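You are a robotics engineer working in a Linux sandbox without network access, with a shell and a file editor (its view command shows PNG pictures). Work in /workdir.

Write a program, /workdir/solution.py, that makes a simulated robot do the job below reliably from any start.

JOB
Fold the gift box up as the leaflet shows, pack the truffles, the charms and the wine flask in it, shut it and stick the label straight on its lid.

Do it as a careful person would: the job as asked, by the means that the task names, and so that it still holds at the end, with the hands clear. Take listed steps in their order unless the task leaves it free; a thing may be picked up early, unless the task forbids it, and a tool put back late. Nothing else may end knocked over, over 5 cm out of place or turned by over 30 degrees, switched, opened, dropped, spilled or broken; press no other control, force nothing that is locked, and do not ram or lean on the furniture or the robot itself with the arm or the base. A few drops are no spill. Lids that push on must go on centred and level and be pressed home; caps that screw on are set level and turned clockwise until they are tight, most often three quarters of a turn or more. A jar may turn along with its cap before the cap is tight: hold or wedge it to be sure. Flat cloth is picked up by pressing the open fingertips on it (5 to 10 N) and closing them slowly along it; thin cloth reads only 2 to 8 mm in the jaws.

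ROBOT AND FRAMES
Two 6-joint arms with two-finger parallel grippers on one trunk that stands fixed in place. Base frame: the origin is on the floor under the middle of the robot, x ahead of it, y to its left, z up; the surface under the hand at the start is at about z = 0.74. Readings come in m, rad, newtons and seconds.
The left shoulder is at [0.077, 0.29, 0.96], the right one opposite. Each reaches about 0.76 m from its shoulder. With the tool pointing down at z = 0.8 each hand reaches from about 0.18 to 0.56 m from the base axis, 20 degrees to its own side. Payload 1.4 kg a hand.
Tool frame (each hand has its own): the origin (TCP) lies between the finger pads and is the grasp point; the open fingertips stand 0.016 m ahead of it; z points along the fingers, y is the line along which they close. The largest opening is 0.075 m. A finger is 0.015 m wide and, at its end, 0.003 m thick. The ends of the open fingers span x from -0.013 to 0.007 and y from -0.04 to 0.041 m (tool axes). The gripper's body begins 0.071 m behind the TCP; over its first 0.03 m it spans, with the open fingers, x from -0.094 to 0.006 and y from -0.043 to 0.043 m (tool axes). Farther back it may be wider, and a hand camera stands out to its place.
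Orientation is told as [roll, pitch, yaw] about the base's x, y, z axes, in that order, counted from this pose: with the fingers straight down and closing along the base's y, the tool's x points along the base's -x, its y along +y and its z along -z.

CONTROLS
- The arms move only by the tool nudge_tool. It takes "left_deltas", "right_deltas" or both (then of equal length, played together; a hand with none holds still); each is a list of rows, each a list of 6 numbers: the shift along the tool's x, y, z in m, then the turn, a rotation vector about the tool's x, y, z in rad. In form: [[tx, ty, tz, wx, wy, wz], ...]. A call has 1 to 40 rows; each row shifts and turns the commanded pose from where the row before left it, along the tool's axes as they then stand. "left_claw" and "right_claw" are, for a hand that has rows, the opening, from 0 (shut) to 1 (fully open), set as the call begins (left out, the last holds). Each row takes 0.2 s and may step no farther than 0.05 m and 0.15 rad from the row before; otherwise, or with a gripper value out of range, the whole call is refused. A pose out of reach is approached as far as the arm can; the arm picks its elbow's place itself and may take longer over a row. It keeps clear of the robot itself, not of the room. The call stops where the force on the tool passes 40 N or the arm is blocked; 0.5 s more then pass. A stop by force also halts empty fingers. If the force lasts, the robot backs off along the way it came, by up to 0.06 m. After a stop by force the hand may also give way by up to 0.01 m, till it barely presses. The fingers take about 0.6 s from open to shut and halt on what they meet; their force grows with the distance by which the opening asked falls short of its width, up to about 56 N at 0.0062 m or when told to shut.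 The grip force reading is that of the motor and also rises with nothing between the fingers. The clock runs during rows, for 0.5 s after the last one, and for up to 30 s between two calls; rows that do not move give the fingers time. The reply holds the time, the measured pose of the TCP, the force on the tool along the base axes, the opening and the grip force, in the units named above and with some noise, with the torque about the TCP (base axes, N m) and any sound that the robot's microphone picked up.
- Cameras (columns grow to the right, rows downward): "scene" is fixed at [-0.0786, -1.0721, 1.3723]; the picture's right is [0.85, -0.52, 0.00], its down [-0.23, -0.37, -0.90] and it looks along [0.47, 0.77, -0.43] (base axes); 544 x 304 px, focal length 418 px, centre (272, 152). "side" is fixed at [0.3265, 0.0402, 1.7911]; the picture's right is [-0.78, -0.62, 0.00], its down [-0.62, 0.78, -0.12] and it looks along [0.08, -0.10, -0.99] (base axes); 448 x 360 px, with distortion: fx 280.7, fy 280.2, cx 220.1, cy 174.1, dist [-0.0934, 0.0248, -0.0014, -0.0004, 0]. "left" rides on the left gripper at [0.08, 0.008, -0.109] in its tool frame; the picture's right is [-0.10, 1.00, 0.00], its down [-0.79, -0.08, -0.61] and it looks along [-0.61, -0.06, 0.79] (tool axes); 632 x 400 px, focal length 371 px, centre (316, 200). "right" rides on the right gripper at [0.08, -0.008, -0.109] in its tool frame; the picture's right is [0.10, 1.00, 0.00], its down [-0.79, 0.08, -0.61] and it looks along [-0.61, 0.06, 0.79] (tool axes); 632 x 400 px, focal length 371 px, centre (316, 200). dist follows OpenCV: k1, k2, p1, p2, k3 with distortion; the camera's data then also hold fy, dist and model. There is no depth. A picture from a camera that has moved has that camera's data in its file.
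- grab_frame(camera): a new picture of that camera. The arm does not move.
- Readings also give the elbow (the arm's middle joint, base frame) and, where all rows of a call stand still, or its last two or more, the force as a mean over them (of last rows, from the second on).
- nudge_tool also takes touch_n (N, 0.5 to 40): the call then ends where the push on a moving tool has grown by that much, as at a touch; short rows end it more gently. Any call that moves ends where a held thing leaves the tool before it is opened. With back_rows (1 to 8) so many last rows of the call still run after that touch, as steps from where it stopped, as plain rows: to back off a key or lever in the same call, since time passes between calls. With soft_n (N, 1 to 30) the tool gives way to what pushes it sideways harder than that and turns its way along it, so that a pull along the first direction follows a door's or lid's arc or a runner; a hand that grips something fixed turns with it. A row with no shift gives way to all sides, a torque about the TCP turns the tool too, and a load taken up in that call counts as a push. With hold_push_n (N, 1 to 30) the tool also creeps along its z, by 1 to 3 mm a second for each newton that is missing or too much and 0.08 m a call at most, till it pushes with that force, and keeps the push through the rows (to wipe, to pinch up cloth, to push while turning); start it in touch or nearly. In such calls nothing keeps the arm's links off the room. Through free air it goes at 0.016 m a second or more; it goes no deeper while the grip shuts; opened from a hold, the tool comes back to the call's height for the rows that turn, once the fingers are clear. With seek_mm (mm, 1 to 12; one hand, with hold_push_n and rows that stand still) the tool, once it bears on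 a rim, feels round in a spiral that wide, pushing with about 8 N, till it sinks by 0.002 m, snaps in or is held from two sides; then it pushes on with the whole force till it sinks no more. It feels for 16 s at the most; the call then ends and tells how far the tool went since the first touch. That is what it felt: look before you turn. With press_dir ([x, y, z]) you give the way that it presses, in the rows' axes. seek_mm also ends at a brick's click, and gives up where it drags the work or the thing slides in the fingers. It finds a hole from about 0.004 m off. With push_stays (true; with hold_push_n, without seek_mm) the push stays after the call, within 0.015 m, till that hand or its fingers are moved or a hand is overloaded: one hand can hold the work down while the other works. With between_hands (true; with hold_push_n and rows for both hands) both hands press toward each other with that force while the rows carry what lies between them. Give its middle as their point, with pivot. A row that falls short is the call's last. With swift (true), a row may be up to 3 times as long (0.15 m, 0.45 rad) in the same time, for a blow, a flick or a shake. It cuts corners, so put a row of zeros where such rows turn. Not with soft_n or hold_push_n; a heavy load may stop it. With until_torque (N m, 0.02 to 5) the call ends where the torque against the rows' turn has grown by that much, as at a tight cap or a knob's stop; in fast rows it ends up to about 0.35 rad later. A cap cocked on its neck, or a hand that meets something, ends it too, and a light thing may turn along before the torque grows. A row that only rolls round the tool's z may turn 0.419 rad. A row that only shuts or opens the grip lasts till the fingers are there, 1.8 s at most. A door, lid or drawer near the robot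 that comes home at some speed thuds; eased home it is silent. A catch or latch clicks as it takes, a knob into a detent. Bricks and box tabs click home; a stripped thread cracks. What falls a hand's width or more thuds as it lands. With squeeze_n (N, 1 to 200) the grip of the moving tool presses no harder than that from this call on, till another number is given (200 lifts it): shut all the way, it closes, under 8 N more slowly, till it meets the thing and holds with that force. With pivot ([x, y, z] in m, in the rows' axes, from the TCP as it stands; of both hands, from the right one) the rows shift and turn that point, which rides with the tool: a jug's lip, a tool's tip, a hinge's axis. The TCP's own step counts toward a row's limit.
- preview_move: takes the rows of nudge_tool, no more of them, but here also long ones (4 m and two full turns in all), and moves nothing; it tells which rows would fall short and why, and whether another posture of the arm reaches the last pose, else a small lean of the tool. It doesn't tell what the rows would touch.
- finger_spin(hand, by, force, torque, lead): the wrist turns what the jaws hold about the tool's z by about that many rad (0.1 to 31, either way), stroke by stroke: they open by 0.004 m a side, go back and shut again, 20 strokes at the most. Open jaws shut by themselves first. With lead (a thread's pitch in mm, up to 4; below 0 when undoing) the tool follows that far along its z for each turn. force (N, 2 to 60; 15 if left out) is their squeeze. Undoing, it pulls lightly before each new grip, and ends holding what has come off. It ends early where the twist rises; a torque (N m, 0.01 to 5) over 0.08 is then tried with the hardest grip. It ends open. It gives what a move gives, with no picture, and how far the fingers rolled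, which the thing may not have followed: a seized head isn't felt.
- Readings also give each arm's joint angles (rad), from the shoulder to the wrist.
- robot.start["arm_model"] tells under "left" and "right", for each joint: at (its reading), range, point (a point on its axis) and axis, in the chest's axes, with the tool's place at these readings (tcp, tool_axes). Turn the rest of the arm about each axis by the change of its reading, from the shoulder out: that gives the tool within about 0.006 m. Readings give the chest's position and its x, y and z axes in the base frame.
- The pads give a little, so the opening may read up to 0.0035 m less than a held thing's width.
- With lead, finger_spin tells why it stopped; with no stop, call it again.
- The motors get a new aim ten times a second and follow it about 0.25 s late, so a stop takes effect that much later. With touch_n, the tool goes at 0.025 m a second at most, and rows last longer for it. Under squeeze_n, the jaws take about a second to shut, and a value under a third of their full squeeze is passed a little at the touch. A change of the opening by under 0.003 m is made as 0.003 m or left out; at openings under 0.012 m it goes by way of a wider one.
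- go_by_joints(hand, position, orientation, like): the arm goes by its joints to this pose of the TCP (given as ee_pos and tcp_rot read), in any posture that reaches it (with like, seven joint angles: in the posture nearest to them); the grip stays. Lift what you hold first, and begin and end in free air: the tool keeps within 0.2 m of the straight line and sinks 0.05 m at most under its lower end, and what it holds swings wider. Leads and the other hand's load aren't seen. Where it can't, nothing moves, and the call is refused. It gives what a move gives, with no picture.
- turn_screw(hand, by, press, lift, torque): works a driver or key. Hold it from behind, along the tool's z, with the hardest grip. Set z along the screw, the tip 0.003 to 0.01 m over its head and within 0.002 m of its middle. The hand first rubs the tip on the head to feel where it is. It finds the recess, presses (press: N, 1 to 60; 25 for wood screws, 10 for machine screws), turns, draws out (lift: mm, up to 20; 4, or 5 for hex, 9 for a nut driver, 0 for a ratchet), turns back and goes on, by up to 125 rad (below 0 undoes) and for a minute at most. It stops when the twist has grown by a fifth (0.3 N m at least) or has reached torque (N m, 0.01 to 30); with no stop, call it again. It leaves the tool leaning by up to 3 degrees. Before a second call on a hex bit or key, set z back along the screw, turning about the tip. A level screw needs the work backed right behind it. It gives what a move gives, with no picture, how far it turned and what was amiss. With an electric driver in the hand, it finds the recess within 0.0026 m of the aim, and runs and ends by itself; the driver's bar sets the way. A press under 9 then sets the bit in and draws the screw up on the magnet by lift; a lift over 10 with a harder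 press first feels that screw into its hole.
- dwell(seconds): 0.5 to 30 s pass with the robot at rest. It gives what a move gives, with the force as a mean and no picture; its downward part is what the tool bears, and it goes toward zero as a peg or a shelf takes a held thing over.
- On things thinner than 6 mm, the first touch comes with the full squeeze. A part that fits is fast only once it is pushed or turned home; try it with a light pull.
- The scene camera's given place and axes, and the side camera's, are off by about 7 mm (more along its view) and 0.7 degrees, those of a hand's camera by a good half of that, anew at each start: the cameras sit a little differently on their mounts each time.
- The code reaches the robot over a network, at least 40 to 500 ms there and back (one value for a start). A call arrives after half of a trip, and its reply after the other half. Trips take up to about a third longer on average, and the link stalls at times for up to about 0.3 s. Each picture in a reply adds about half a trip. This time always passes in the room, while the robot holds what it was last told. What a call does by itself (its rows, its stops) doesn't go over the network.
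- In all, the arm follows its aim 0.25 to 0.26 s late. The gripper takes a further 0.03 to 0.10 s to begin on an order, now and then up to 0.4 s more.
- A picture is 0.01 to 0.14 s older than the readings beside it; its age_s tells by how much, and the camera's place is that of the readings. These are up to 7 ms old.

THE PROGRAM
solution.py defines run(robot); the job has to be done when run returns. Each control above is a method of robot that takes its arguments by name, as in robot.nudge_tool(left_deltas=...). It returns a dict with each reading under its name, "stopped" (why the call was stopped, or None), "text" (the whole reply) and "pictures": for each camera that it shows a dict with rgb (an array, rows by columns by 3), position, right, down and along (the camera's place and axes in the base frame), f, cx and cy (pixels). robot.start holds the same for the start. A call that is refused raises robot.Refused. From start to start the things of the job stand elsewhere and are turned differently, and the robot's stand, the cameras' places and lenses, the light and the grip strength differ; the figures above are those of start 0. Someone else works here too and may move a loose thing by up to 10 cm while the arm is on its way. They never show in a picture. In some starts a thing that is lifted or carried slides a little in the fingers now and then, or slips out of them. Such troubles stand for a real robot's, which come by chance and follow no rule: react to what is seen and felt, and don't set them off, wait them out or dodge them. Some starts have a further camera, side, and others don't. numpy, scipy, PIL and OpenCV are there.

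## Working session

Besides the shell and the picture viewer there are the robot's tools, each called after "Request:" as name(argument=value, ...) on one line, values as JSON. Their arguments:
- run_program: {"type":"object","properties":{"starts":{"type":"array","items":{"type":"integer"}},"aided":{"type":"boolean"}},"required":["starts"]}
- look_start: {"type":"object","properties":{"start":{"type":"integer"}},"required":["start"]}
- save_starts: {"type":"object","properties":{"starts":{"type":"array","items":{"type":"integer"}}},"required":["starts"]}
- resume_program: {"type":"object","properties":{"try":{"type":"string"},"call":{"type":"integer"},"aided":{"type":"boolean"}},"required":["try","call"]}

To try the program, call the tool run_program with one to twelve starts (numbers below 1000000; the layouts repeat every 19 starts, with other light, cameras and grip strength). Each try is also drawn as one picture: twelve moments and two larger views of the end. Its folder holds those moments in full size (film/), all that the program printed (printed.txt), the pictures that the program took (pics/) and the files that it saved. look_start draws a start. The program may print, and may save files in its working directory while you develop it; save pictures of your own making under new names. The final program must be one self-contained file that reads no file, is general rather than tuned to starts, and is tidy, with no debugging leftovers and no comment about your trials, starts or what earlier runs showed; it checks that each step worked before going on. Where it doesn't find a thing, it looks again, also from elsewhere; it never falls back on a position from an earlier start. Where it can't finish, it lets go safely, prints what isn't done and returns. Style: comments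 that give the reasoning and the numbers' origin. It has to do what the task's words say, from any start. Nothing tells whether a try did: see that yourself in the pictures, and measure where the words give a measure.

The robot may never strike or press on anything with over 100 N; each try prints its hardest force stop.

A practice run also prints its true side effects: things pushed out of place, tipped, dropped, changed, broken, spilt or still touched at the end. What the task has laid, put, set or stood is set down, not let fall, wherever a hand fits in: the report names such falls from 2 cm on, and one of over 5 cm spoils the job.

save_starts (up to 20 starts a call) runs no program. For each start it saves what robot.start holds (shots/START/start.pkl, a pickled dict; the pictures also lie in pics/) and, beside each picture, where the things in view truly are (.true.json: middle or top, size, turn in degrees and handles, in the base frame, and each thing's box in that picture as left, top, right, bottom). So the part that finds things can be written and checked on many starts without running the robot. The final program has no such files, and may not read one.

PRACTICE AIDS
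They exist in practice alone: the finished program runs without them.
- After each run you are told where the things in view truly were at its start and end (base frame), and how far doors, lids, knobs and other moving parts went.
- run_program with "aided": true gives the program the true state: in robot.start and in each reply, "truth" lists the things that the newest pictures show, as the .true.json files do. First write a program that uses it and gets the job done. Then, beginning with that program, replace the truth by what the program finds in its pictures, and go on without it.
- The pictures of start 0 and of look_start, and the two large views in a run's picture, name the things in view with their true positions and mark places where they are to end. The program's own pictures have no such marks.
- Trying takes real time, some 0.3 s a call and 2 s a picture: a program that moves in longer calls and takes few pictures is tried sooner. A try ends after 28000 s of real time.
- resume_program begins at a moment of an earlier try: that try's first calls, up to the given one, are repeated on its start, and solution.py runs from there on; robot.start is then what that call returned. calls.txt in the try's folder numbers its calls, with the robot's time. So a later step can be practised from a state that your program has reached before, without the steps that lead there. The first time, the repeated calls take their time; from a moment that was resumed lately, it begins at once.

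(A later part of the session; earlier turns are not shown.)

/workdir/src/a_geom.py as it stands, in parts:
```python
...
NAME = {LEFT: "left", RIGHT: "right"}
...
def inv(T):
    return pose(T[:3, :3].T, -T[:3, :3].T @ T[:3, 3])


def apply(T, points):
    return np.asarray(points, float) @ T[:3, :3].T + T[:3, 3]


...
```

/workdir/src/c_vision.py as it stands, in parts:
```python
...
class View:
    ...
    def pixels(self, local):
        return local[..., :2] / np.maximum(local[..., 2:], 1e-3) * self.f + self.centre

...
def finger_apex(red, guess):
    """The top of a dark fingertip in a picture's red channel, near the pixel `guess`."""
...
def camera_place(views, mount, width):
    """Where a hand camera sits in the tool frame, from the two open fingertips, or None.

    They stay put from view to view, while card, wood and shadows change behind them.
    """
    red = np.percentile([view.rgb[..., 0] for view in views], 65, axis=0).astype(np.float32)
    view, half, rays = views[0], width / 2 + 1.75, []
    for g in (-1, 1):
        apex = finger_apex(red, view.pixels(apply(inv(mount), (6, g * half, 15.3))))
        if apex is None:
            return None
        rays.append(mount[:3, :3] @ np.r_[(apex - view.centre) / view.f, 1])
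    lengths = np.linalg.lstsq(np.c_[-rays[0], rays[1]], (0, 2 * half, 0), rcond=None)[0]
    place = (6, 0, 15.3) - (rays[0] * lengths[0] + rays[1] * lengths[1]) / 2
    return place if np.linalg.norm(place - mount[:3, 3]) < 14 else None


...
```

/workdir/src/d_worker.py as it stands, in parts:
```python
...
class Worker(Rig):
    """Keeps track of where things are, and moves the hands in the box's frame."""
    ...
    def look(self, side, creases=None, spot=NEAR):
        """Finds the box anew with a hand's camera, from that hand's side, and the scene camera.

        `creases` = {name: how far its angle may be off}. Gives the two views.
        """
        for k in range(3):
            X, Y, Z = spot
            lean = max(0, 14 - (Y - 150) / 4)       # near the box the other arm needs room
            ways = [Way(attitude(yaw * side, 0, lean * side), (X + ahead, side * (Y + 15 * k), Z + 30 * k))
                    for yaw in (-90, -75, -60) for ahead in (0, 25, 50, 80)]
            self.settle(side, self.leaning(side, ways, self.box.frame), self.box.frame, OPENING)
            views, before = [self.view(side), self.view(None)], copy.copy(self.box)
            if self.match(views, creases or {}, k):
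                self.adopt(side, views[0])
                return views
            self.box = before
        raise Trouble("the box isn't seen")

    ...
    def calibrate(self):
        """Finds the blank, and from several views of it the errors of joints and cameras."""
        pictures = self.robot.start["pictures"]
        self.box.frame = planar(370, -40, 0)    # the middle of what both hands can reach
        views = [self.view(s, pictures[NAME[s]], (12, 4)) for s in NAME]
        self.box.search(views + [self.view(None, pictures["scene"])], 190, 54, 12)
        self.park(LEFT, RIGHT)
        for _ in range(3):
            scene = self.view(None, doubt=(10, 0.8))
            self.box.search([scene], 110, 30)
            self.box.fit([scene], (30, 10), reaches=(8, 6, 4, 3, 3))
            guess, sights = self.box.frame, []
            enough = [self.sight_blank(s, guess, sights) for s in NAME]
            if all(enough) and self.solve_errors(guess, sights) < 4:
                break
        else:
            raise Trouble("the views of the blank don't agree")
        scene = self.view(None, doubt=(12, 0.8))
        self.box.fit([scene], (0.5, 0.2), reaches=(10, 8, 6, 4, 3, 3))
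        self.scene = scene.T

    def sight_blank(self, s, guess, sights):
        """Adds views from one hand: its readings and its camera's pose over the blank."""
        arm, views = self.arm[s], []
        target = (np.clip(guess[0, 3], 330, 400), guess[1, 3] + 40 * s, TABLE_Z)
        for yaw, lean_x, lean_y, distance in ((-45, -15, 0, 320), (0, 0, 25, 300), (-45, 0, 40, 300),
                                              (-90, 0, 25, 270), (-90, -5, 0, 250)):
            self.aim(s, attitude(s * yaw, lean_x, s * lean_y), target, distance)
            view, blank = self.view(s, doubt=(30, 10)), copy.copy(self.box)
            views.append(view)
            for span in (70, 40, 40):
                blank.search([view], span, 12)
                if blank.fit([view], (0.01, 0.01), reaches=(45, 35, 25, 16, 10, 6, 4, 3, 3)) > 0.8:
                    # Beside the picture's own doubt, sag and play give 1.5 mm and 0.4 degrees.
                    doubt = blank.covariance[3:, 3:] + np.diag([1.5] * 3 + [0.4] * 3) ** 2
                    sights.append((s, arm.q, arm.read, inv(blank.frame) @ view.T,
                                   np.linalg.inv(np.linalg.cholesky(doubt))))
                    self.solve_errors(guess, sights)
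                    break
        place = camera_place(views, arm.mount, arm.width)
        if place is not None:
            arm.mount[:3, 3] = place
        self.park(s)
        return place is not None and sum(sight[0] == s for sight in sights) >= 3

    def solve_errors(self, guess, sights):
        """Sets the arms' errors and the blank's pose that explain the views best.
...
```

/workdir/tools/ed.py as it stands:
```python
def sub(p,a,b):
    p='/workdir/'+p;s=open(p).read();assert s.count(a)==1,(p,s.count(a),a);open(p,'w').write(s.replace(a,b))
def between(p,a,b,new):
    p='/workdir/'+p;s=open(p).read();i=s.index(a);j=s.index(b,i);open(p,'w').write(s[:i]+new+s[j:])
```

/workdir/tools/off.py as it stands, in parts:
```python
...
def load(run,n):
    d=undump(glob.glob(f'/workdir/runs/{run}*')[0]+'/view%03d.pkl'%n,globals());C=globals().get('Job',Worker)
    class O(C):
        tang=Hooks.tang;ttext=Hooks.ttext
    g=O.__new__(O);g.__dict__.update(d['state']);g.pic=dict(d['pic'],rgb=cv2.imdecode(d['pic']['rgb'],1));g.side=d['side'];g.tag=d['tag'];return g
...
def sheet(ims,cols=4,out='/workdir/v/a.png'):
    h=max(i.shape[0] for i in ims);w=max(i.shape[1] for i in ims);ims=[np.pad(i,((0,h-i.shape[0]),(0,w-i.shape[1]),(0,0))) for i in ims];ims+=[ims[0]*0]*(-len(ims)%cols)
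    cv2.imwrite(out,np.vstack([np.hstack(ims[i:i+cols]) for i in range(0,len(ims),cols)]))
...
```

```bash
cd /workdir && ls runs | grep -E '12[1-3]' ; ls runs/121_start159 | head -20; cat > /tmp/c1.py <<'E'
import sys;sys.path.insert(0,'/workdir/tools')
from off import *
for run in sorted(glob.glob('runs/121_start*'))+sorted(glob.glob('runs/118_start*')):
    run=os.path.basename(run)
    out=[]
    V={1:[],-1:[]};M={}
    for n in range(1,22):
        try: g=load(run,n)
        except Exception as e: break
        if g.side is None: continue
        if n<=3:
            M[g.side]=g.arm[g.side].mount.copy();continue
        if len(V[g.side])<5:
            V[g.side].append((Worker.view(g,g.side,g.pic),g.arm[g.side].width))
    for s in (1,-1):
        views=[v for v,w in V[s]];width=V[s][-1][1];mount=M[s]
        red = np.percentile([view.rgb[..., 0] for view in views], 65, axis=0).astype(np.float32)
        view, half, rays = views[0], width / 2 + 1.75, [];dd=[]
        for g_ in (-1, 1):
            gs=view.pixels(apply(inv(mount), (6, g_ * half, 15.3)))
            apex = finger_apex(red, gs)
            if apex is None: dd.append(None);continue
            dd.append((apex-gs).round())
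            rays.append(mount[:3, :3] @ np.r_[(apex - view.centre) / view.f, 1])
        if len(rays)==2:
            lengths = np.linalg.lstsq(np.c_[-rays[0], rays[1]], (0, 2 * half, 0), rcond=None)[0]
            place = (6, 0, 15.3) - (rays[0] * lengths[0] + rays[1] * lengths[1]) / 2
            out.append((dd,(place-mount[:3,3]).round(1)))
        else: out.append((dd,None))
        if run=='121_start159' and s==1: cv2.imwrite('v/a.png',red)
    print(run,*[' '.join(map(str,o[0]))+' -> '+str(o[1]) for o in out],sep='  |  ')
E
python3 /tmp/c1.py
```

```text
121_start152
121_start155
121_start156
121_start157
121_start158
121_start159
121_start160
121_start166
122_start159
123_start166
c109.pkl
c121.pkl
c33.pkl
c37.pkl
c56.pkl
c62.pkl
c78.pkl
c93.pkl
c97.pkl
calls.txt
dbg.txt
film
film.png
pics
printed.txt
s1.pkl
s2.pkl
solution.py
view001.pkl
view002.pkl
121_start152  |  [5.0 4.0] [6.0 5.0] -> [ 1.4 -2.0  1.4]  |  [-7.0 -3.0] [-4.0 -3.0] -> [-1.9  2.3  1.2]
121_start155  |  [ -1.0 -10.0] [  6.0 -12.0] -> [-5.6 -1.6  1.6]  |  [-3.0  1.0] [3.0 1.0] -> [-1.9  0.2  3.9]
121_start156  |  [-0.0 11.0] [-10.0  13.0] -> [ 7.6  2.9 -3.6]  |  [2.0 3.0] [8.0 5.0] -> [-1.5 -1.8  4.9]
121_start157  |  [11.0 -2.0] [ 4.0 -2.0] -> [ 2.3 -3.0 -5.1]  |  [  5.0 -12.0] [ 11.0 -11.0] -> [-5.8 -2.4  0.8]
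121_start158  |  [ 1.0 -0.0] [-0.0 -0.0] -> [ 0.3 -0.1 -0.7]  |  [ 6.0 -2.0] [-0.0 -2.0] -> [ 1.6 -1.3 -4.3]
121_start159  |  [-21.0   1.0] [ 7.0 -2.0] -> [-9.5  1.8 15.3]  |  [ 2.0 -2.0] [ 5.0 -1.0] -> [-1.7 -1.4  1.7]
121_start160  |  [1.0 1.0] [1.0 0.0] -> [-0.0 -0.3  0.4]  |  [-8.0 -8.0] [-7.0 -6.0] -> [-2.3  3.0 -1.0]
121_start166  |  [3.0 2.0] [4.0 1.0] -> [ 0.2 -1.3  0.6]  |  [ -7.0 -12.0] [ -4.0 -12.0] -> [-4.7  2.6 -0.7]
118_start133  |  [-15.0   4.0] [-11.0   4.0] -> [-0.7  5.0  3.3]  |  [-19.0  -1.0] [-10.0  -0.0] -> [-2.6  5.7  4.8]
118_start135  |  [1.0 4.0] [10.0  3.0] -> [-1.9 -2.1  6.2]  |  [-2.0  6.0] [-1.0  9.0] -> [2.1 0.3 2.2]
118_start137  |  [-8.0  6.0] [-17.0   6.0] -> [ 4.8  5.7 -3.9]  |  [0.0 5.0] [-6.0  5.0] -> [ 3.7  0.8 -2.5]
118_start140  |  [3.0 4.0] [-3.0  4.0] -> [ 3.4  0.2 -2.6]  |  [ 8.0 -1.0] [9.0 1.0] -> [-0.6 -3.2  0.5]
118_start142  |  [1.0 9.0] [ 3.0 10.0] -> [ 1.9 -0.6  3.8]  |  [-3.0 12.0] [-3.0 12.0] -> [3.5 0.8 3.2]
118_start146  |  [-12.0  -6.0] [-9.0 -7.0] -> [-3.5  3.7  0.3]  |  [0.0 7.0] [-7.0  6.0] -> [ 4.9  0.8 -3.1]
118_start147  |  [ 2.0 -6.0] [ 8.0 -6.0] -> [-3.9 -2.2  2.3]  |  [-4.0 -1.0] [ 1.0 -0.0] -> [-2.1  0.8  3.2]
118_start150  |  [ 3.0 -4.0] [ 0.0 -2.0] -> [ 0.4 -0.6 -2.7]  |  [-11.0  -4.0] [-8.0 -4.0] -> [-1.7  3.9  0.5][ WARN:0@2.780] global loadsave.cpp:1063 imwrite_ Unsupported depth image for selected encoder is fallbacked to CV_8U.
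```

```bash
cd /workdir && cat > /tmp/c2.py <<'E'
import sys;sys.path.insert(0,'/workdir/tools')
from off import *
run='121_start159';ims=[]
for n in range(1,12):
    g=load(run,n)
    if g.side==1:
        im=g.pic['rgb'][...,::-1].copy()
        if n<=3: mount=g.arm[1].mount.copy()
        v=Worker.view(g,1,g.pic)
        for k in(-1,1):
            u=v.pixels(apply(inv(mount),(6,k*(g.arm[1].width/2+1.75),15.3)));cv2.circle(im,tuple(u.round().astype(int)),2,(0,255,0),-1)
        ims.append(im[150:400,100:560])
sheet(ims[:6],3)
E
python3 /tmp/c2.py
```

```text
(no output)
```

View /workdir/v/a.png

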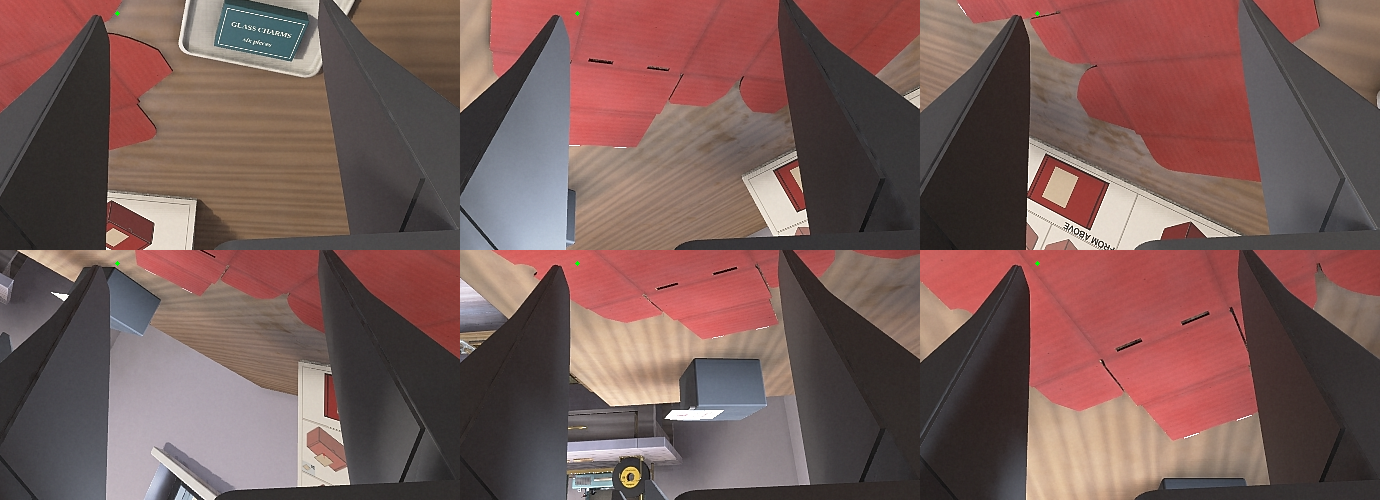

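```bash
cd /workdir && PYTHONPATH=tools python3 - <<'E'
from ed import *
sub('src/c_vision.py','''        apex = finger_apex(red, view.pixels(apply(inv(mount), (6, g * half, 15.3))))
        if apex is None:
            return None
''','''        apex = view.pixels(apply(inv(mount), (6, g * half, 15.3)))
        for _ in range(2):          # the second time it lies in the middle of the patch
            apex = finger_apex(red, apex)
            if apex is None:
                return None
''')
sub('src/c_vision.py',"< 14 else None","< 28 else None")
sub('src/d_worker.py','''        for _ in range(3):
            scene = self.view(None, doubt=(10, 0.8))''','''        for k in range(3):
            scene = self.view(None, doubt=(10, 0.8))''')
sub('src/d_worker.py','''            enough = [self.sight_blank(s, guess, sights) for s in NAME]
            if all(enough) and self.solve_errors(guess, sights) < 4:''','''            placed = [self.sight_blank(s, guess, sights) for s in NAME]
            enough = all(sum(sight[0] == s for sight in sights) >= 3 for s in NAME)
            # Failing the fingertips, a camera's given place has to do.
            if enough and (all(placed) or k == 2) and self.solve_errors(guess, sights) < 4:''')
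sub('src/d_worker.py','''        return place is not None and sum(sight[0] == s for sight in sights) >= 3''','''        return place is not None''')
sub('src/d_worker.py','''        """Adds views from one hand: its readings and its camera's pose over the blank."""''','''        """Adds views from one hand: its readings and its camera's pose over the blank.

        Gives whether they also showed where the camera sits on the hand.
        """''')
E
cat > /tmp/c1.py <<'E'
import sys;sys.path.insert(0,'/workdir/tools')
from off import *
for run in sorted(glob.glob('runs/121_start*'))+sorted(glob.glob('runs/11[68]_start*')):
    run=os.path.basename(run)
    out=[]
    V={1:[],-1:[]};M={}
    for n in range(1,22):
        try: g=load(run,n)
        except Exception as e: break
        if g.side is None: continue
        if n<=3:
            M[g.side]=g.arm[g.side].mount.copy();continue
        if len(V[g.side])<5:
            V[g.side].append((Worker.view(g,g.side,g.pic),g.arm[g.side].width))
    for s in (1,-1):
        p=camera_place([v for v,w in V[s]],M[s],V[s][-1][1]);out.append(None if p is None else (p-M[s][:3,3]).round(1))
    print(run,*out)
E
python3 /tmp/c1.py; cat src/f_pack.py
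```

```text
121_start152 [ 1.4 -2.0  1.4] [-1.8  2.3  1.2]
121_start155 [-5.6 -1.6  1.6] [-1.9  0.2  3.9]
121_start156 [ 7.6  2.9 -3.6] [-1.5 -1.8  4.9]
121_start157 [ 2.3 -3.0 -5.1] [-5.9 -2.5  0.8]
121_start158 [ 0.3 -0.1 -0.7] [ 1.6 -1.3 -4.3]
121_start159 [-9.5  1.8 15.3] [-1.7 -1.4  1.7]
121_start160 [-0.0 -0.3  0.4] [-2.3  3.0 -1.0]
121_start166 [ 0.2 -1.3  0.6] [-4.7  2.6 -0.7]
116_start115 [ 5.6 -0.8 -4.1] [-4.9 -2.3 -0.8]
116_start124 [-2.6  1.6 -3.5] [-3.8 -1.1  5.8]
116_start125 [ 1.7 -0.9  1.3] [-0.3  3.0  1.4]
116_start127 [ 4.7  2.1 -1.3] [-1.6 -1.1  1.4]
116_start128 [ 5.0 -1.5 -1.8] [ 0.8 -3.2 -4.6]
116_start129 [0.1 4.5 5.0] [-1.8 -0.2  2.8]
116_start130 [-2.6  2.0  0.7] [ 3.1 -0.3 -0.5]
116_start132 [ 3.0  2.7 -1.2] [1.2 3.9 4.2]
118_start133 [-0.7  5.0  3.3] [-2.6  5.7  4.8]
118_start135 [-1.9 -2.1  6.2] [2.0 0.3 2.2]
118_start137 [ 4.8  5.7 -4.0] [ 3.7  0.8 -2.6]
118_start140 [ 3.4  0.2 -2.7] [-0.6 -3.2  0.5]
118_start142 [ 1.9 -0.6  3.8] [3.5 0.8 3.3]
118_start146 [-3.5  3.8  0.4] [ 4.9  0.8 -3.1]
118_start147 [-3.9 -2.2  2.2] [-2.1  0.8  3.2]
118_start150 [ 0.5 -0.6 -2.7] [-1.7  3.9  0.5]


# ---------------------------------------------------------------- packing, shutting, labelling

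LID_TOP = 71.5
LABEL_PLACE = pose(None, (-1, -18, LID_TOP))     # on the leaflet it lies right of the lid's middle
LABEL_ON_FEEDER = pose(None, (-43, 0, 75))      # it overhangs toward the robot
# Leaning toward its shoulder, the left hand reaches the box farther from the tray.
LEAN = expm([np.radians(-12), 0, 0])
PACKING = LEAN @ attitude(-90)
# The way from the tray into the box leads round the lid's wing, and high over the wall.
PACK_ROUTE = [Way(PACKING, p, step=30)
              for p in ((10, 215, 130), (-25, 165, 130), (-15, 60, 130), (-3, 0, 130))]


def on_tuck(lid, tuck):
    """The motions of the tuck flap and of the lid, from their flat places."""
    poses = panel_poses({"back": 89, "lid": lid, "tuck": tuck})
    return poses["tuck"], poses["lid"]


def label_ways(R):
    """The outermost of the waypoints by which the label is peeled off or laid on."""
    return [Way(R, p) for p in ((-66, 0, 40), (-52, 0, 0), (-22, 0, 0), (10, 0, 90))]


class Job(Folder):
    """Packs, shuts and labels the folded box."""

    def __init__(self, robot):
        super().__init__(robot)
        self.goods = make_goods()
        self.label = Thing.block((80, 70), white, (0, 0.2))
        self.stack = 3.0                # height of the floor, or of the goods on it

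    # ------------------------------------------------------------ the goods

    def item_grip(self, item):
        """The frame in which to take one of the goods, either way round, and the grip in it."""
        first = 180 * (abs(yaw_of(item.frame)) > 90)
        for turn, lean in itertools.product((0, 180), (0, 6, 12, 18, 25, -6, -12)):
            # Leaning across the item, the jaws turn it square to them as they shut.
            grip = Way(attitude(-90, -lean * cosd(turn)), (0, 0, 8), step=10)
            frame = item.frame @ pose(turn_z(first + turn))
            ways = [grip.but((0, 0, z), R=R) for z in (0, 100) for R in (grip.R, LEAN @ grip.R)]
            if self.arm[LEFT].reaches(ways, frame):
                return frame, grip
        raise Trouble("it is out of reach")

    def shows(self, view, item, span=24, turn=6, least=0.33):
        """Whether one of the goods is in the view close to its frame, which is then set."""
        for mark in item.marks:
            mark.frame = item.frame
            stands_out = mark.search([view], span, turn, 2, 2)
            on_edge = mark.fit([view], (8, 6), reaches=(6, 4, 3))
            self.sc = stands_out, on_edge, mark.edges(view, 4)[4].sum()
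            if stands_out * on_edge > least and mark.edges(view, 4)[4].sum() > 0.45 * len(mark.rim["body"]):
                item.frame = mark.frame
                return True
        return False

    def spot_item(self, item, span, turn):
        """Whether the left camera shows one of the goods within `span` of its frame."""
        view, start, beyond = self.glance(LEFT), item.frame, self.tray.frame[1, 3] + 160
        view.hide(self.box.hulls() + [corners((0, 200), (-900, 900), (TABLE_Z, 850)),
                                      corners((0, 900), (beyond, 900), [TABLE_Z])], 5)
        for _ in range(4 if span > 100 else 1):
            item.frame = start
            item.search([view], span, turn, 6, 10, 0.7)
            if self.shows(view, item):
                return True
            view.hide(item.hulls(), 0)      # that was something else of the same colour
        return False

    def find_item(self, item):
        """Finds one of the goods, on the tray or off it, and ends with the open hand over it."""
        tray, yaw = self.tray.frame[:3, 3], (yaw_of(self.tray.frame) + 90) % 180 - 90
        between = (tray + self.box.frame[:3, 3]) / 2
        for centre, turn in ((tray, yaw - 90), (tray - (0, 40, 0), yaw - 80), (between, -90), (tray, -10),
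                             (tray + (110, 0, 0), -10)):
            self.aim(LEFT, attitude(turn), centre, 350, 0)
            item.frame = planar(*centre[:2], 0)
            if not self.spot_item(item, 222, 180):
                continue
            # The second look comes as late as it can, in case someone has moved the thing.
            for height in (95, 50):
                X, Y, _ = apply(inv(self.tray.frame), item.frame[:3, 3])
                item.frame[2, 3] = TABLE_Z - 4.5 * (abs(X) > 135 or abs(Y) > 75)
                frame, grip = self.item_grip(item)
                self.settle(LEFT, grip.but((0, 0.35 * height, height), step=40), frame, OPENING)
                if not self.spot_item(item, 18, 10):
                    break
            else:
                return self.item_grip(item)
        raise Trouble("it isn't found")

    def check_grip(self):
        if not 38 < self.arm[LEFT].width < 56:      # the goods are 46 to 50 mm wide
            raise Trouble("it isn't in the jaws")

    def lies_in_box(self, item, turned, Y):
        self.settle(LEFT, Way(PACKING, (-5, 35, 115), step=20), self.box.frame, OPENING)
        item.frame = self.box.frame @ pose(turn_z(turned), (0, Y, self.stack - 5))
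        view = self.glance(LEFT)
        return self.shows(view, item, least=0.2) or self.shows(view, item, 36, 30, 0.2)      # it is dim in there

    def put_back(self, route, frame, grip):
        """Takes the hand back along the route, and what it may still hold to where that lay."""
        way = self.arm[LEFT].way
        self.go(LEFT, [way.but((0, 0, max(0, TABLE_Z + 110 - way.p[2])), step=15)], frame=BASE)
        behind = [w for w in route[::-1] if w.p[1] > apply(inv(self.box.frame), way.p)[1]]
        if behind:
            self.go(LEFT, behind)
        if self.arm[LEFT].width > 20:
            lifted, low = grip.but((0, 0, 95), step=25), grip.but((0, 0, 3), step=5)
            self.go(LEFT, [lifted, grip.but((0, 0, 30), step=20), low], frame=frame)
            self.go(LEFT, [low.but(rest=3), lifted], OPENING, frame)
        self.go(LEFT, route[:-3] + route[-3:-2], OPENING, squeeze_n=200)

    def pack_item(self, name, Y):
        """Lays one of the goods on those that are in the box, lengthwise, with its middle at Y."""
        item = self.goods[name]
        self.look(LEFT, {"lid": 3})
        frame, grip = self.find_item(item)
        grip = grip.but(R=LEAN @ grip.R)
        turned = yaw_of(inv(frame) @ item.frame)
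        X, side, _ = apply(inv(self.box.frame), frame[:3, 3])
        route = ([Way(PACKING, (X, 215, 120), step=30)] if X > 10 and side < 215 else []) + PACK_ROUTE
        laid = Way(PACKING, (0, Y, self.stack + 2.5), step=4)
        above = laid.but((-4, 0, 98 - self.stack), step=25)
        self.go(LEFT, [grip.but((0, 0, 28), step=20), grip.but(rest=1)], frame=frame)
        self.go(LEFT, [grip.but(rest=5)], 0, frame, squeeze_n=30)
        try:
            self.check_grip()
            self.go(LEFT, [grip.but((0, 0, 12), step=6), grip.but((0, 0, 95), step=25)], frame=frame)
            self.check_grip()
            self.go(LEFT, route[:-3] + [route[-3].but(rest=3)])
            self.check_grip()
            if self.has_moved([self.view(None)]):
                raise Trouble("the box has been moved")
            self.go(LEFT, [route[-2], above.but(rest=3)])
            if self.arm[LEFT].width > 20:       # else it has slipped out, maybe into the box
                self.go(LEFT, [laid.but((0, 0, 10), step=20), laid.but(force=(0, 0, -3), rest=1)])
                self.go(LEFT, [laid.but(rest=3), above.but((4, 0, 0), step=20)], 57, squeeze_n=200)
        except Trouble:
            self.put_back(route, frame, grip)
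            raise
        inside = self.lies_in_box(item, turned, Y)
        self.go(LEFT, route[-2:-4:-1], squeeze_n=200)
        if not inside:
            raise Trouble("it isn't in the box")
        self.stack += item.heights[1] - 4

    def pack(self):
        def work(job):
            job.let_go(LEFT)
            job.go(LEFT, PACK_ROUTE + [PACK_ROUTE[-1].but((0, 0, -125))])

        # Turned to the left, the upright lid is out of the way of the left wrist. Its wing
        # stands 145 mm out, and over the tray the gripper's body reaches 95 mm toward it.
        self.carry(LEFT, (358, min(0, self.tray.frame[1, 3] - 300), 27), work, 5)
        self.let_go(LEFT)
        self.go(LEFT, [Way(wall_grip(LEFT).R, (-62, 90, 105)), Way(attitude(-90), (-62, 130, 105))])
        # The first lies to the left, as the fingers widen to the right; the others leave room
        # for a finger beside the left wall.
        for name, Y in zip(self.goods, (10, 0, -4)):
            self.attempt("packing the " + name, None, self.pack_item, name, Y, tries=4)

    # ------------------------------------------------------------ the lid

    def fold_wing(self, s):
        """Bends the wing right over: if it rested under 85 degrees, it would land on the wall."""
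        wing = "wing", s

        def at(angle, yaw, lean_x, lean_y, push=0.0, gap=4):
            # The push first swings the lid forward a little.
            p, normal = on_panel(wing, {"back": 89, "lid": 2.7 * push * cosd(angle), wing: angle},
                                 188, 130 * s, gap)
            return Way(attitude(yaw * s, lean_x, lean_y * s), p, force=push * normal, step=9)

        beside, behind = at(0, 10, -9, 45, gap=16), at(0, 10, -3, 45, gap=16)
        self.go(s, [beside.but((-20, 75 * s, 20), step=40), beside.but((0, 45 * s, 12), step=20), behind], 0)
        self.go(s, [at(0, 10, -3, 45, 1), at(30, 25, -8, 43, 3), at(60, 42, -15, 40, 3), at(90, 55, -24, 36, 3),
                    at(120, 60, -32, 34, 3), at(148, 60, -38, 34, 3), at(152, 60, -38, 34, 4.2)])
        self.wait(3)
        clear = at(85, 55, -24, 36, gap=14)
        self.go(s, [at(120, 60, -32, 34), clear, clear.but((-20, 60 * s, 20), step=20)])
        self.check(s, wing, 92, 70, {"lid": 4})

    def fold_tuck(self):
        """Takes the tuck flap from the side and twists it, with the lid drawn back against that."""

        def pinch(lid, tuck, push=0.0):
            T, lid_pose = on_tuck(lid, tuck)
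            z, x = np.array([-sind(68), -cosd(68), 0]), np.array([-cosd(68), sind(68), 0])
            return Way(T[:3, :3] @ np.c_[x, np.cross(z, x), z], apply(T, (265, 40, 1.5)),
                       force=-push * lid_pose[:3, 2], step=14)

        lid, tuck = self.box.angles.get("lid", 0), self.box.angles.get("tuck", 0)
        grip = pinch(lid - 2, tuck + 12)
        self.go(LEFT, [grip.but((-50, 90, -20), 50, step=40), grip.but(back=50), grip], 50)
        self.go(LEFT, [grip.but(rest=3)], 0)
        self.go(LEFT, [pinch(-42 * t, 12 + 82 * t, 4.5) for t in (0.33, 0.67, 1)])
        self.wait(1)
        self.go(LEFT, [pinch(-12, 48)])
        self.go(LEFT, [pinch(-12, 48).but(rest=2), pinch(-16, 48).but(back=52),
                       pinch(-16, 48).but((-50, 100, -30), 52, step=40)], 40)
        self.box.angles["lid"] = -12
        self.check(LEFT, "tuck", 48, 30, {"lid": 6})

    def close_lid(self):
        """One finger keeps the tuck flap in past the front wall, while the other brings the lid down."""

        def near(lid, tuck, width, push=0.0, gap=0.0, tilt=0):
            T = on_tuck(lid, tuck)[0]
            return Way(expm([0, np.radians(tilt), 0]) @ attitude(-90, 0, 22), apply(T, (281.5, 25, -0.5 - gap)),
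                       (5.5, -width / 2, 16), push * T[:3, 2], 10)

        def far(lid, tilt, push=0.0, gap=0.0):
            T = on_tuck(lid, 0)[1]
            return Way(expm([0, np.radians(tilt), 0]) @ attitude(-90, 0, 22), apply(T, (191, 25, -0.5 - gap)),
                       (5.5, 31, 16), (0, 0, -push), 7)

        lid, tuck = self.box.angles["lid"], self.box.angles["tuck"]
        if lid < 55:
            above = near(lid, tuck, 55, gap=30)
            self.go(LEFT, [above.but((-30, 140, 20), step=40), above.but((0, 0, 18), step=40), above,
                           near(lid, tuck, 55, gap=8)], 55)
            self.go(LEFT, [near(max(lid, l), max(tuck, t), 55, push) for l, t, push in
                           ((-9, 55, 1), (-3, 70, 2), (2, 85, 3), (3, 100, 3.5), (3, 112, 3.5))])
            self.box.angles.update(lid=max(lid, 10), tuck=60)       # where they would spring back to
            for turns in ((5, 15, 30, 45), (55, 62, 68)):
                self.go(LEFT, [near(max(lid, l), 116, 47, tilt=min(0, 31 - l))
                               .but(force=(-0.5, 0, -4.5), rest=2 * (l in (5, 45))) for l in turns], 47)
                if self.arm[LEFT].astray(13):
                    raise Trouble("the lid has caught on something")
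        else:
            self.go(LEFT, [far(lid, -15, gap=70).but(step=40), far(lid, -15, gap=8)], 62)
        self.go(LEFT, [far(max(lid, l), tilt, push).but(rest=int(l == 72)) for l, tilt, push in
                       ((70, -15, 4), (72, 0, 5), (78, 3, 5), (84, 3, 6), (89, 3, 7), (91, 3, 10))], 62)
        self.wait(2)
        self.go(LEFT, [far(90, 3, gap=6), far(90, 3, gap=15), far(90, 3, gap=70).but(step=20)])
        self.box.angles.update({"tuck": 90, ("wing", LEFT): 90, ("wing", RIGHT): 90})
        self.check(LEFT, "lid", 90, 85)

    def shut(self):
        def work(job):
            job.look(RIGHT, {"lid": 3})
            job.attempt("folding a wing", RIGHT, job.fold_wing, RIGHT)
            job.take_front(RIGHT, front_grip(RIGHT, 42, 46, 48), 14)
            job.let_go(LEFT)
            job.go(LEFT, [Way(wall_grip(LEFT).R, (-62, 110, 110))])
            job.look(LEFT, {"lid": 3})
            job.attempt("folding a wing", LEFT, job.fold_wing, LEFT)
            job.attempt("folding the tuck flap", LEFT, job.fold_tuck)
            job.let_go(RIGHT)
            job.park(RIGHT)
            job.look(LEFT, {"lid": 4, "tuck": 6})
            job.attempt("shutting the lid", LEFT, job.close_lid)

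        def work_and_label(job):        # the shut box can't be gripped to move it again
            work(job)
            job.go(RIGHT, [way.within(LABEL_PLACE) for way in label_ways(R)])

        self.label.frame = self.feeder.frame @ LABEL_ON_FEEDER
        R = self.label_attitude(0.02)
        self.look(LEFT, {"lid": 3})
        self.go(LEFT, [Way(attitude(-90), (-62, 130, 105)), Way(wall_grip(LEFT).R, (-62, 90, 105))])
        self.take_wall(LEFT, 8)
        self.carry(LEFT, (345, 0, 8), work_and_label, 14)
        work(self)

    # ------------------------------------------------------------ the label

    def find_label(self):
        """Finds it on the feeder. The jaws stay as they are, in case they hold it after all."""
        for k in range(4):
            self.aim(RIGHT, attitude(0), apply(self.feeder.frame, (-20, 0, 75)), 250 + 40 * k, None)
            view = self.view(RIGHT, screened=False)
            self.feeder.search([view, self.view(None, screened=False)], 110, 24)
            self.feeder.fit([view], (15, 8))
            self.label.frame = self.feeder.frame @ LABEL_ON_FEEDER
            self.label.search([view], 15, 16, 3, 4)
            if self.label.fit([view], (6, 4), reaches=(10, 6, 4, 3, 3)) > 0.6:
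                return self.adopt(RIGHT, view)
        raise Trouble("the label isn't found")

    def label_attitude(self, box_weight):
        """The flattest attitude in which the right hand can take the label, and lay it."""
        best, frames = np.inf, (self.label.frame, self.box.frame @ LABEL_PLACE)
        for pitch, heading, roll in itertools.product((52, 58, 64), (0, 12, -12, 24, -24), (1, -1)):
            z, x = turn_z(heading)[:, 0], -roll * turn_z(heading)[:, 1]
            R = expm([0, np.radians(pitch), 0]) @ np.c_[x, np.cross(z, x), z]
            short = [self.arm[RIGHT].shortfall(label_ways(R), frame, 4, 36) for frame in frames]
            cost = short[0] + box_weight * short[1] + (pitch + abs(heading)) / 20
            if cost < best:
                best, choice = cost, R
                self.lab = np.round(short).tolist(), pitch, heading, roll
        return choice

    def peel_label(self, R):
        """Lifts the overhanging end with the lower finger, shuts on it, and peels the label off."""

        def lower(X, z, width):
            return Way(R, (X, 0, z), (0, -np.sign(R[2, 1]) * width / 2, 16), step=4)

        self.go(RIGHT, [Way(R, (-55, 0, 45), rest=SETTLE)], 72, self.label.frame)
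        view = self.view(RIGHT, screened=False)
        # Where the feeder glares, only the overhanging third of the outline shows.
        if self.label.fit([view], (3, 2), reaches=(14, 10, 6, 4, 3, 3)) < 0.25:
            raise Trouble("the label has been moved")
        self.adopt(RIGHT, view)
        # The finger rises from well below: coming forward, it would shove the label along by its edge.
        frame, slope = self.label.frame, abs(R[0, 1] / R[2, 1])
        depth = min(15 * slope, 72 * abs(R[2, 1]) - 6)
        self.go(RIGHT, [lower(-50, -depth, 72).but(step=12), lower(-31, -depth, 72).but(step=6, rest=2),
                        lower(-31, 0, 72).but(rest=2)], frame=frame)
        # Shut on at once, the label would stand on edge between the pads. It bends where it leaves
        # the feeder, at X = -13: the pads have to end up in line with that bend, or above it.
        for width, X, z in ((54, -24, 5), (36, -24, 7), (18, -23, 9)):
            self.go(RIGHT, [lower(X, z, width).but(rest=3), lower(X, z + 2, width - 18).but(rest=1)], width, frame)
        self.go(RIGHT, [lower(-23, 11, 0).but(rest=4)], 0, frame)
        self.go(RIGHT, [Way(R, (z / 2 - 26, 0, z), step=4) for z in (18, 32, 48, 65, 90)], 0, frame)

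    def aim_label(self, R):
        """Holds the label over the lid, and gives the frame in which to lay it.

        It may have slid in the jaws. The right camera sees it edge on, but the left one sees
        its far edge and the box together.
        """
        tip, pitch = np.array([-6, 0, 82]), expm([0, np.arctan(abs(R[0, 1] / R[2, 1])) + 0.04, 0])
        hanging = pose(pitch, tip + 29 * pitch[:, 0])       # it droops by 2 degrees; 11 mm are in the jaws
        self.go(RIGHT, [Way(R, (0, -100, 95), step=30).within(LABEL_PLACE)])
        for k in range(4):
            frame = self.box.frame @ LABEL_PLACE
            self.settle(RIGHT, Way(R, tip, step=20), frame)
            self.aim(LEFT, frame[:3, :3] @ attitude(-90 + 8 * k, 0, 25), apply(frame, (35, 40, 0)), 300)
            views = [self.view(LEFT), self.view(None)]
            if self.has_moved(views):
                self.match(views, {}, True)
                continue
            self.match(views, {}, False)
            views[0].doubt, place = (0.5, 0.1), self.box.frame @ LABEL_PLACE
            self.label.frame = place @ hanging
            self.label.search(views[:1], 21, 0, 3)
            if self.label.fit(views[:1], (6, 4), reaches=(10, 6, 4, 3, 3)) > 0.55:
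                seen = inv(place) @ self.label.frame
                beyond = apply(seen, (40, 0, 0))[0] - apply(hanging, (40, 0, 0))[0]
                return frame @ pose(turn_z(-0.7 * yaw_of(inv(hanging) @ seen)), (-beyond, 0, 0))
        self.park(LEFT)
        raise Trouble("it isn't in the jaws")

    def lay_label(self, R, frame):
        """Sets the far edge down first, and rolls the label on along the path of peeling."""
        lower = (0, -np.sign(R[2, 1]) * 7, 16)
        self.go(RIGHT, [Way(R, (-8, 0, 68), step=6, rest=3)]
                + [Way(R, (0.53 * z - 35, 0, z), step=4, rest=1) for z in (50, 44, 34, 20, 6)], frame=frame)
        self.go(RIGHT, [Way(R, (-35, 0, 4), lower, step=3, rest=2), Way(R, (-60, 0, 6), lower, step=5),
                        Way(R, (-66, 0, 40), lower, step=12)], 14, frame)

    def press_label(self):
        """Dabs the label down all over; rubbing would drag the light box along."""
        R, frame = attitude(45, -15), inv(self.box.frame) @ self.label.frame
        self.go(RIGHT, [Way(R, (0, 0, 25), lowest(R)).within(frame)], 0)
        self.touch(RIGHT, frame[:3, :3] @ R, frame[:2, 3], LID_TOP, lowest(R), 8)
        for X, Y in itertools.product((0, 28, -32), (0, -24, 24)):
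            above = Way(R, (X, Y, 12), lowest(R), step=14).within(frame)
            down = above.but((0, 0, -12), force=(0, 0, -7), step=4, rest=2)
            self.go(RIGHT, [above.but(rest=2), down, above.but(step=5, rest=1)])
        self.go(RIGHT, [Way(R, (-30, -30, 80), lowest(R)).within(frame)])

    def label_on_lid(self):
        """Finds the label on the lid; gives its pose against the place where it belongs."""
        for k in range(3):
            views = self.look(RIGHT, spot=(0, 135 + 10 * k, 200))
            views[0].doubt = (0.5, 0.1)
            place = self.label.frame = self.box.frame @ LABEL_PLACE
            self.label.search(views[:1], 30, 21, 3, 3)
            if self.label.fit(views[:1], (6, 4), reaches=(10, 6, 4, 3, 3)) > 0.6:
                return inv(place) @ self.label.frame
        raise Trouble("it isn't seen on the lid")

    def fetch_label(self, shift_at_box):
        self.find_label()
        R = self.label_attitude(1)
        self.peel_label(R)
        self.arm[RIGHT].correct(shift_at_box - self.arm[RIGHT].shift)
        return R, self.aim_label(R)

    def stick_label(self):
        self.park(LEFT)
        self.look(RIGHT)
        self.lay_label(*self.attempt("taking the label", None, self.fetch_label, self.arm[RIGHT].shift))
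        self.park(LEFT)
        self.label_on_lid()
        self.press_label()
        off = self.label_on_lid()
        if abs(yaw_of(off)) > 6 or np.linalg.norm(off[:2, 3]) > 15:
            raise Trouble("it lies %.0f mm and %.0f degrees off" % (np.linalg.norm(off[:2, 3]), yaw_of(off)))

    def prepare(self):
        self.calibrate()
        self.survey()

    def steps(self):
        return [("finding the things", self.prepare),
                ("raising the front and back walls", self.raise_walls),
                ("folding the ears in", self.fold_left_ears),
                ("folding the left side wall", self.fold_left_side),
                ("folding the right side wall", self.fold_right_side),
                ("packing the goods", self.pack),
                ("shutting the box", self.shut),
                ("sticking the label on", self.stick_label)]

    def stand_back(self):
        """Lets go of the box where it stands, and takes both hands away."""
        for s in NAME:
            try:
                self.withdraw(s)
                self.park(s)
            except (Trouble, self.robot.Refused):
                print("The %s hand could not be taken away." % NAME[s])
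```

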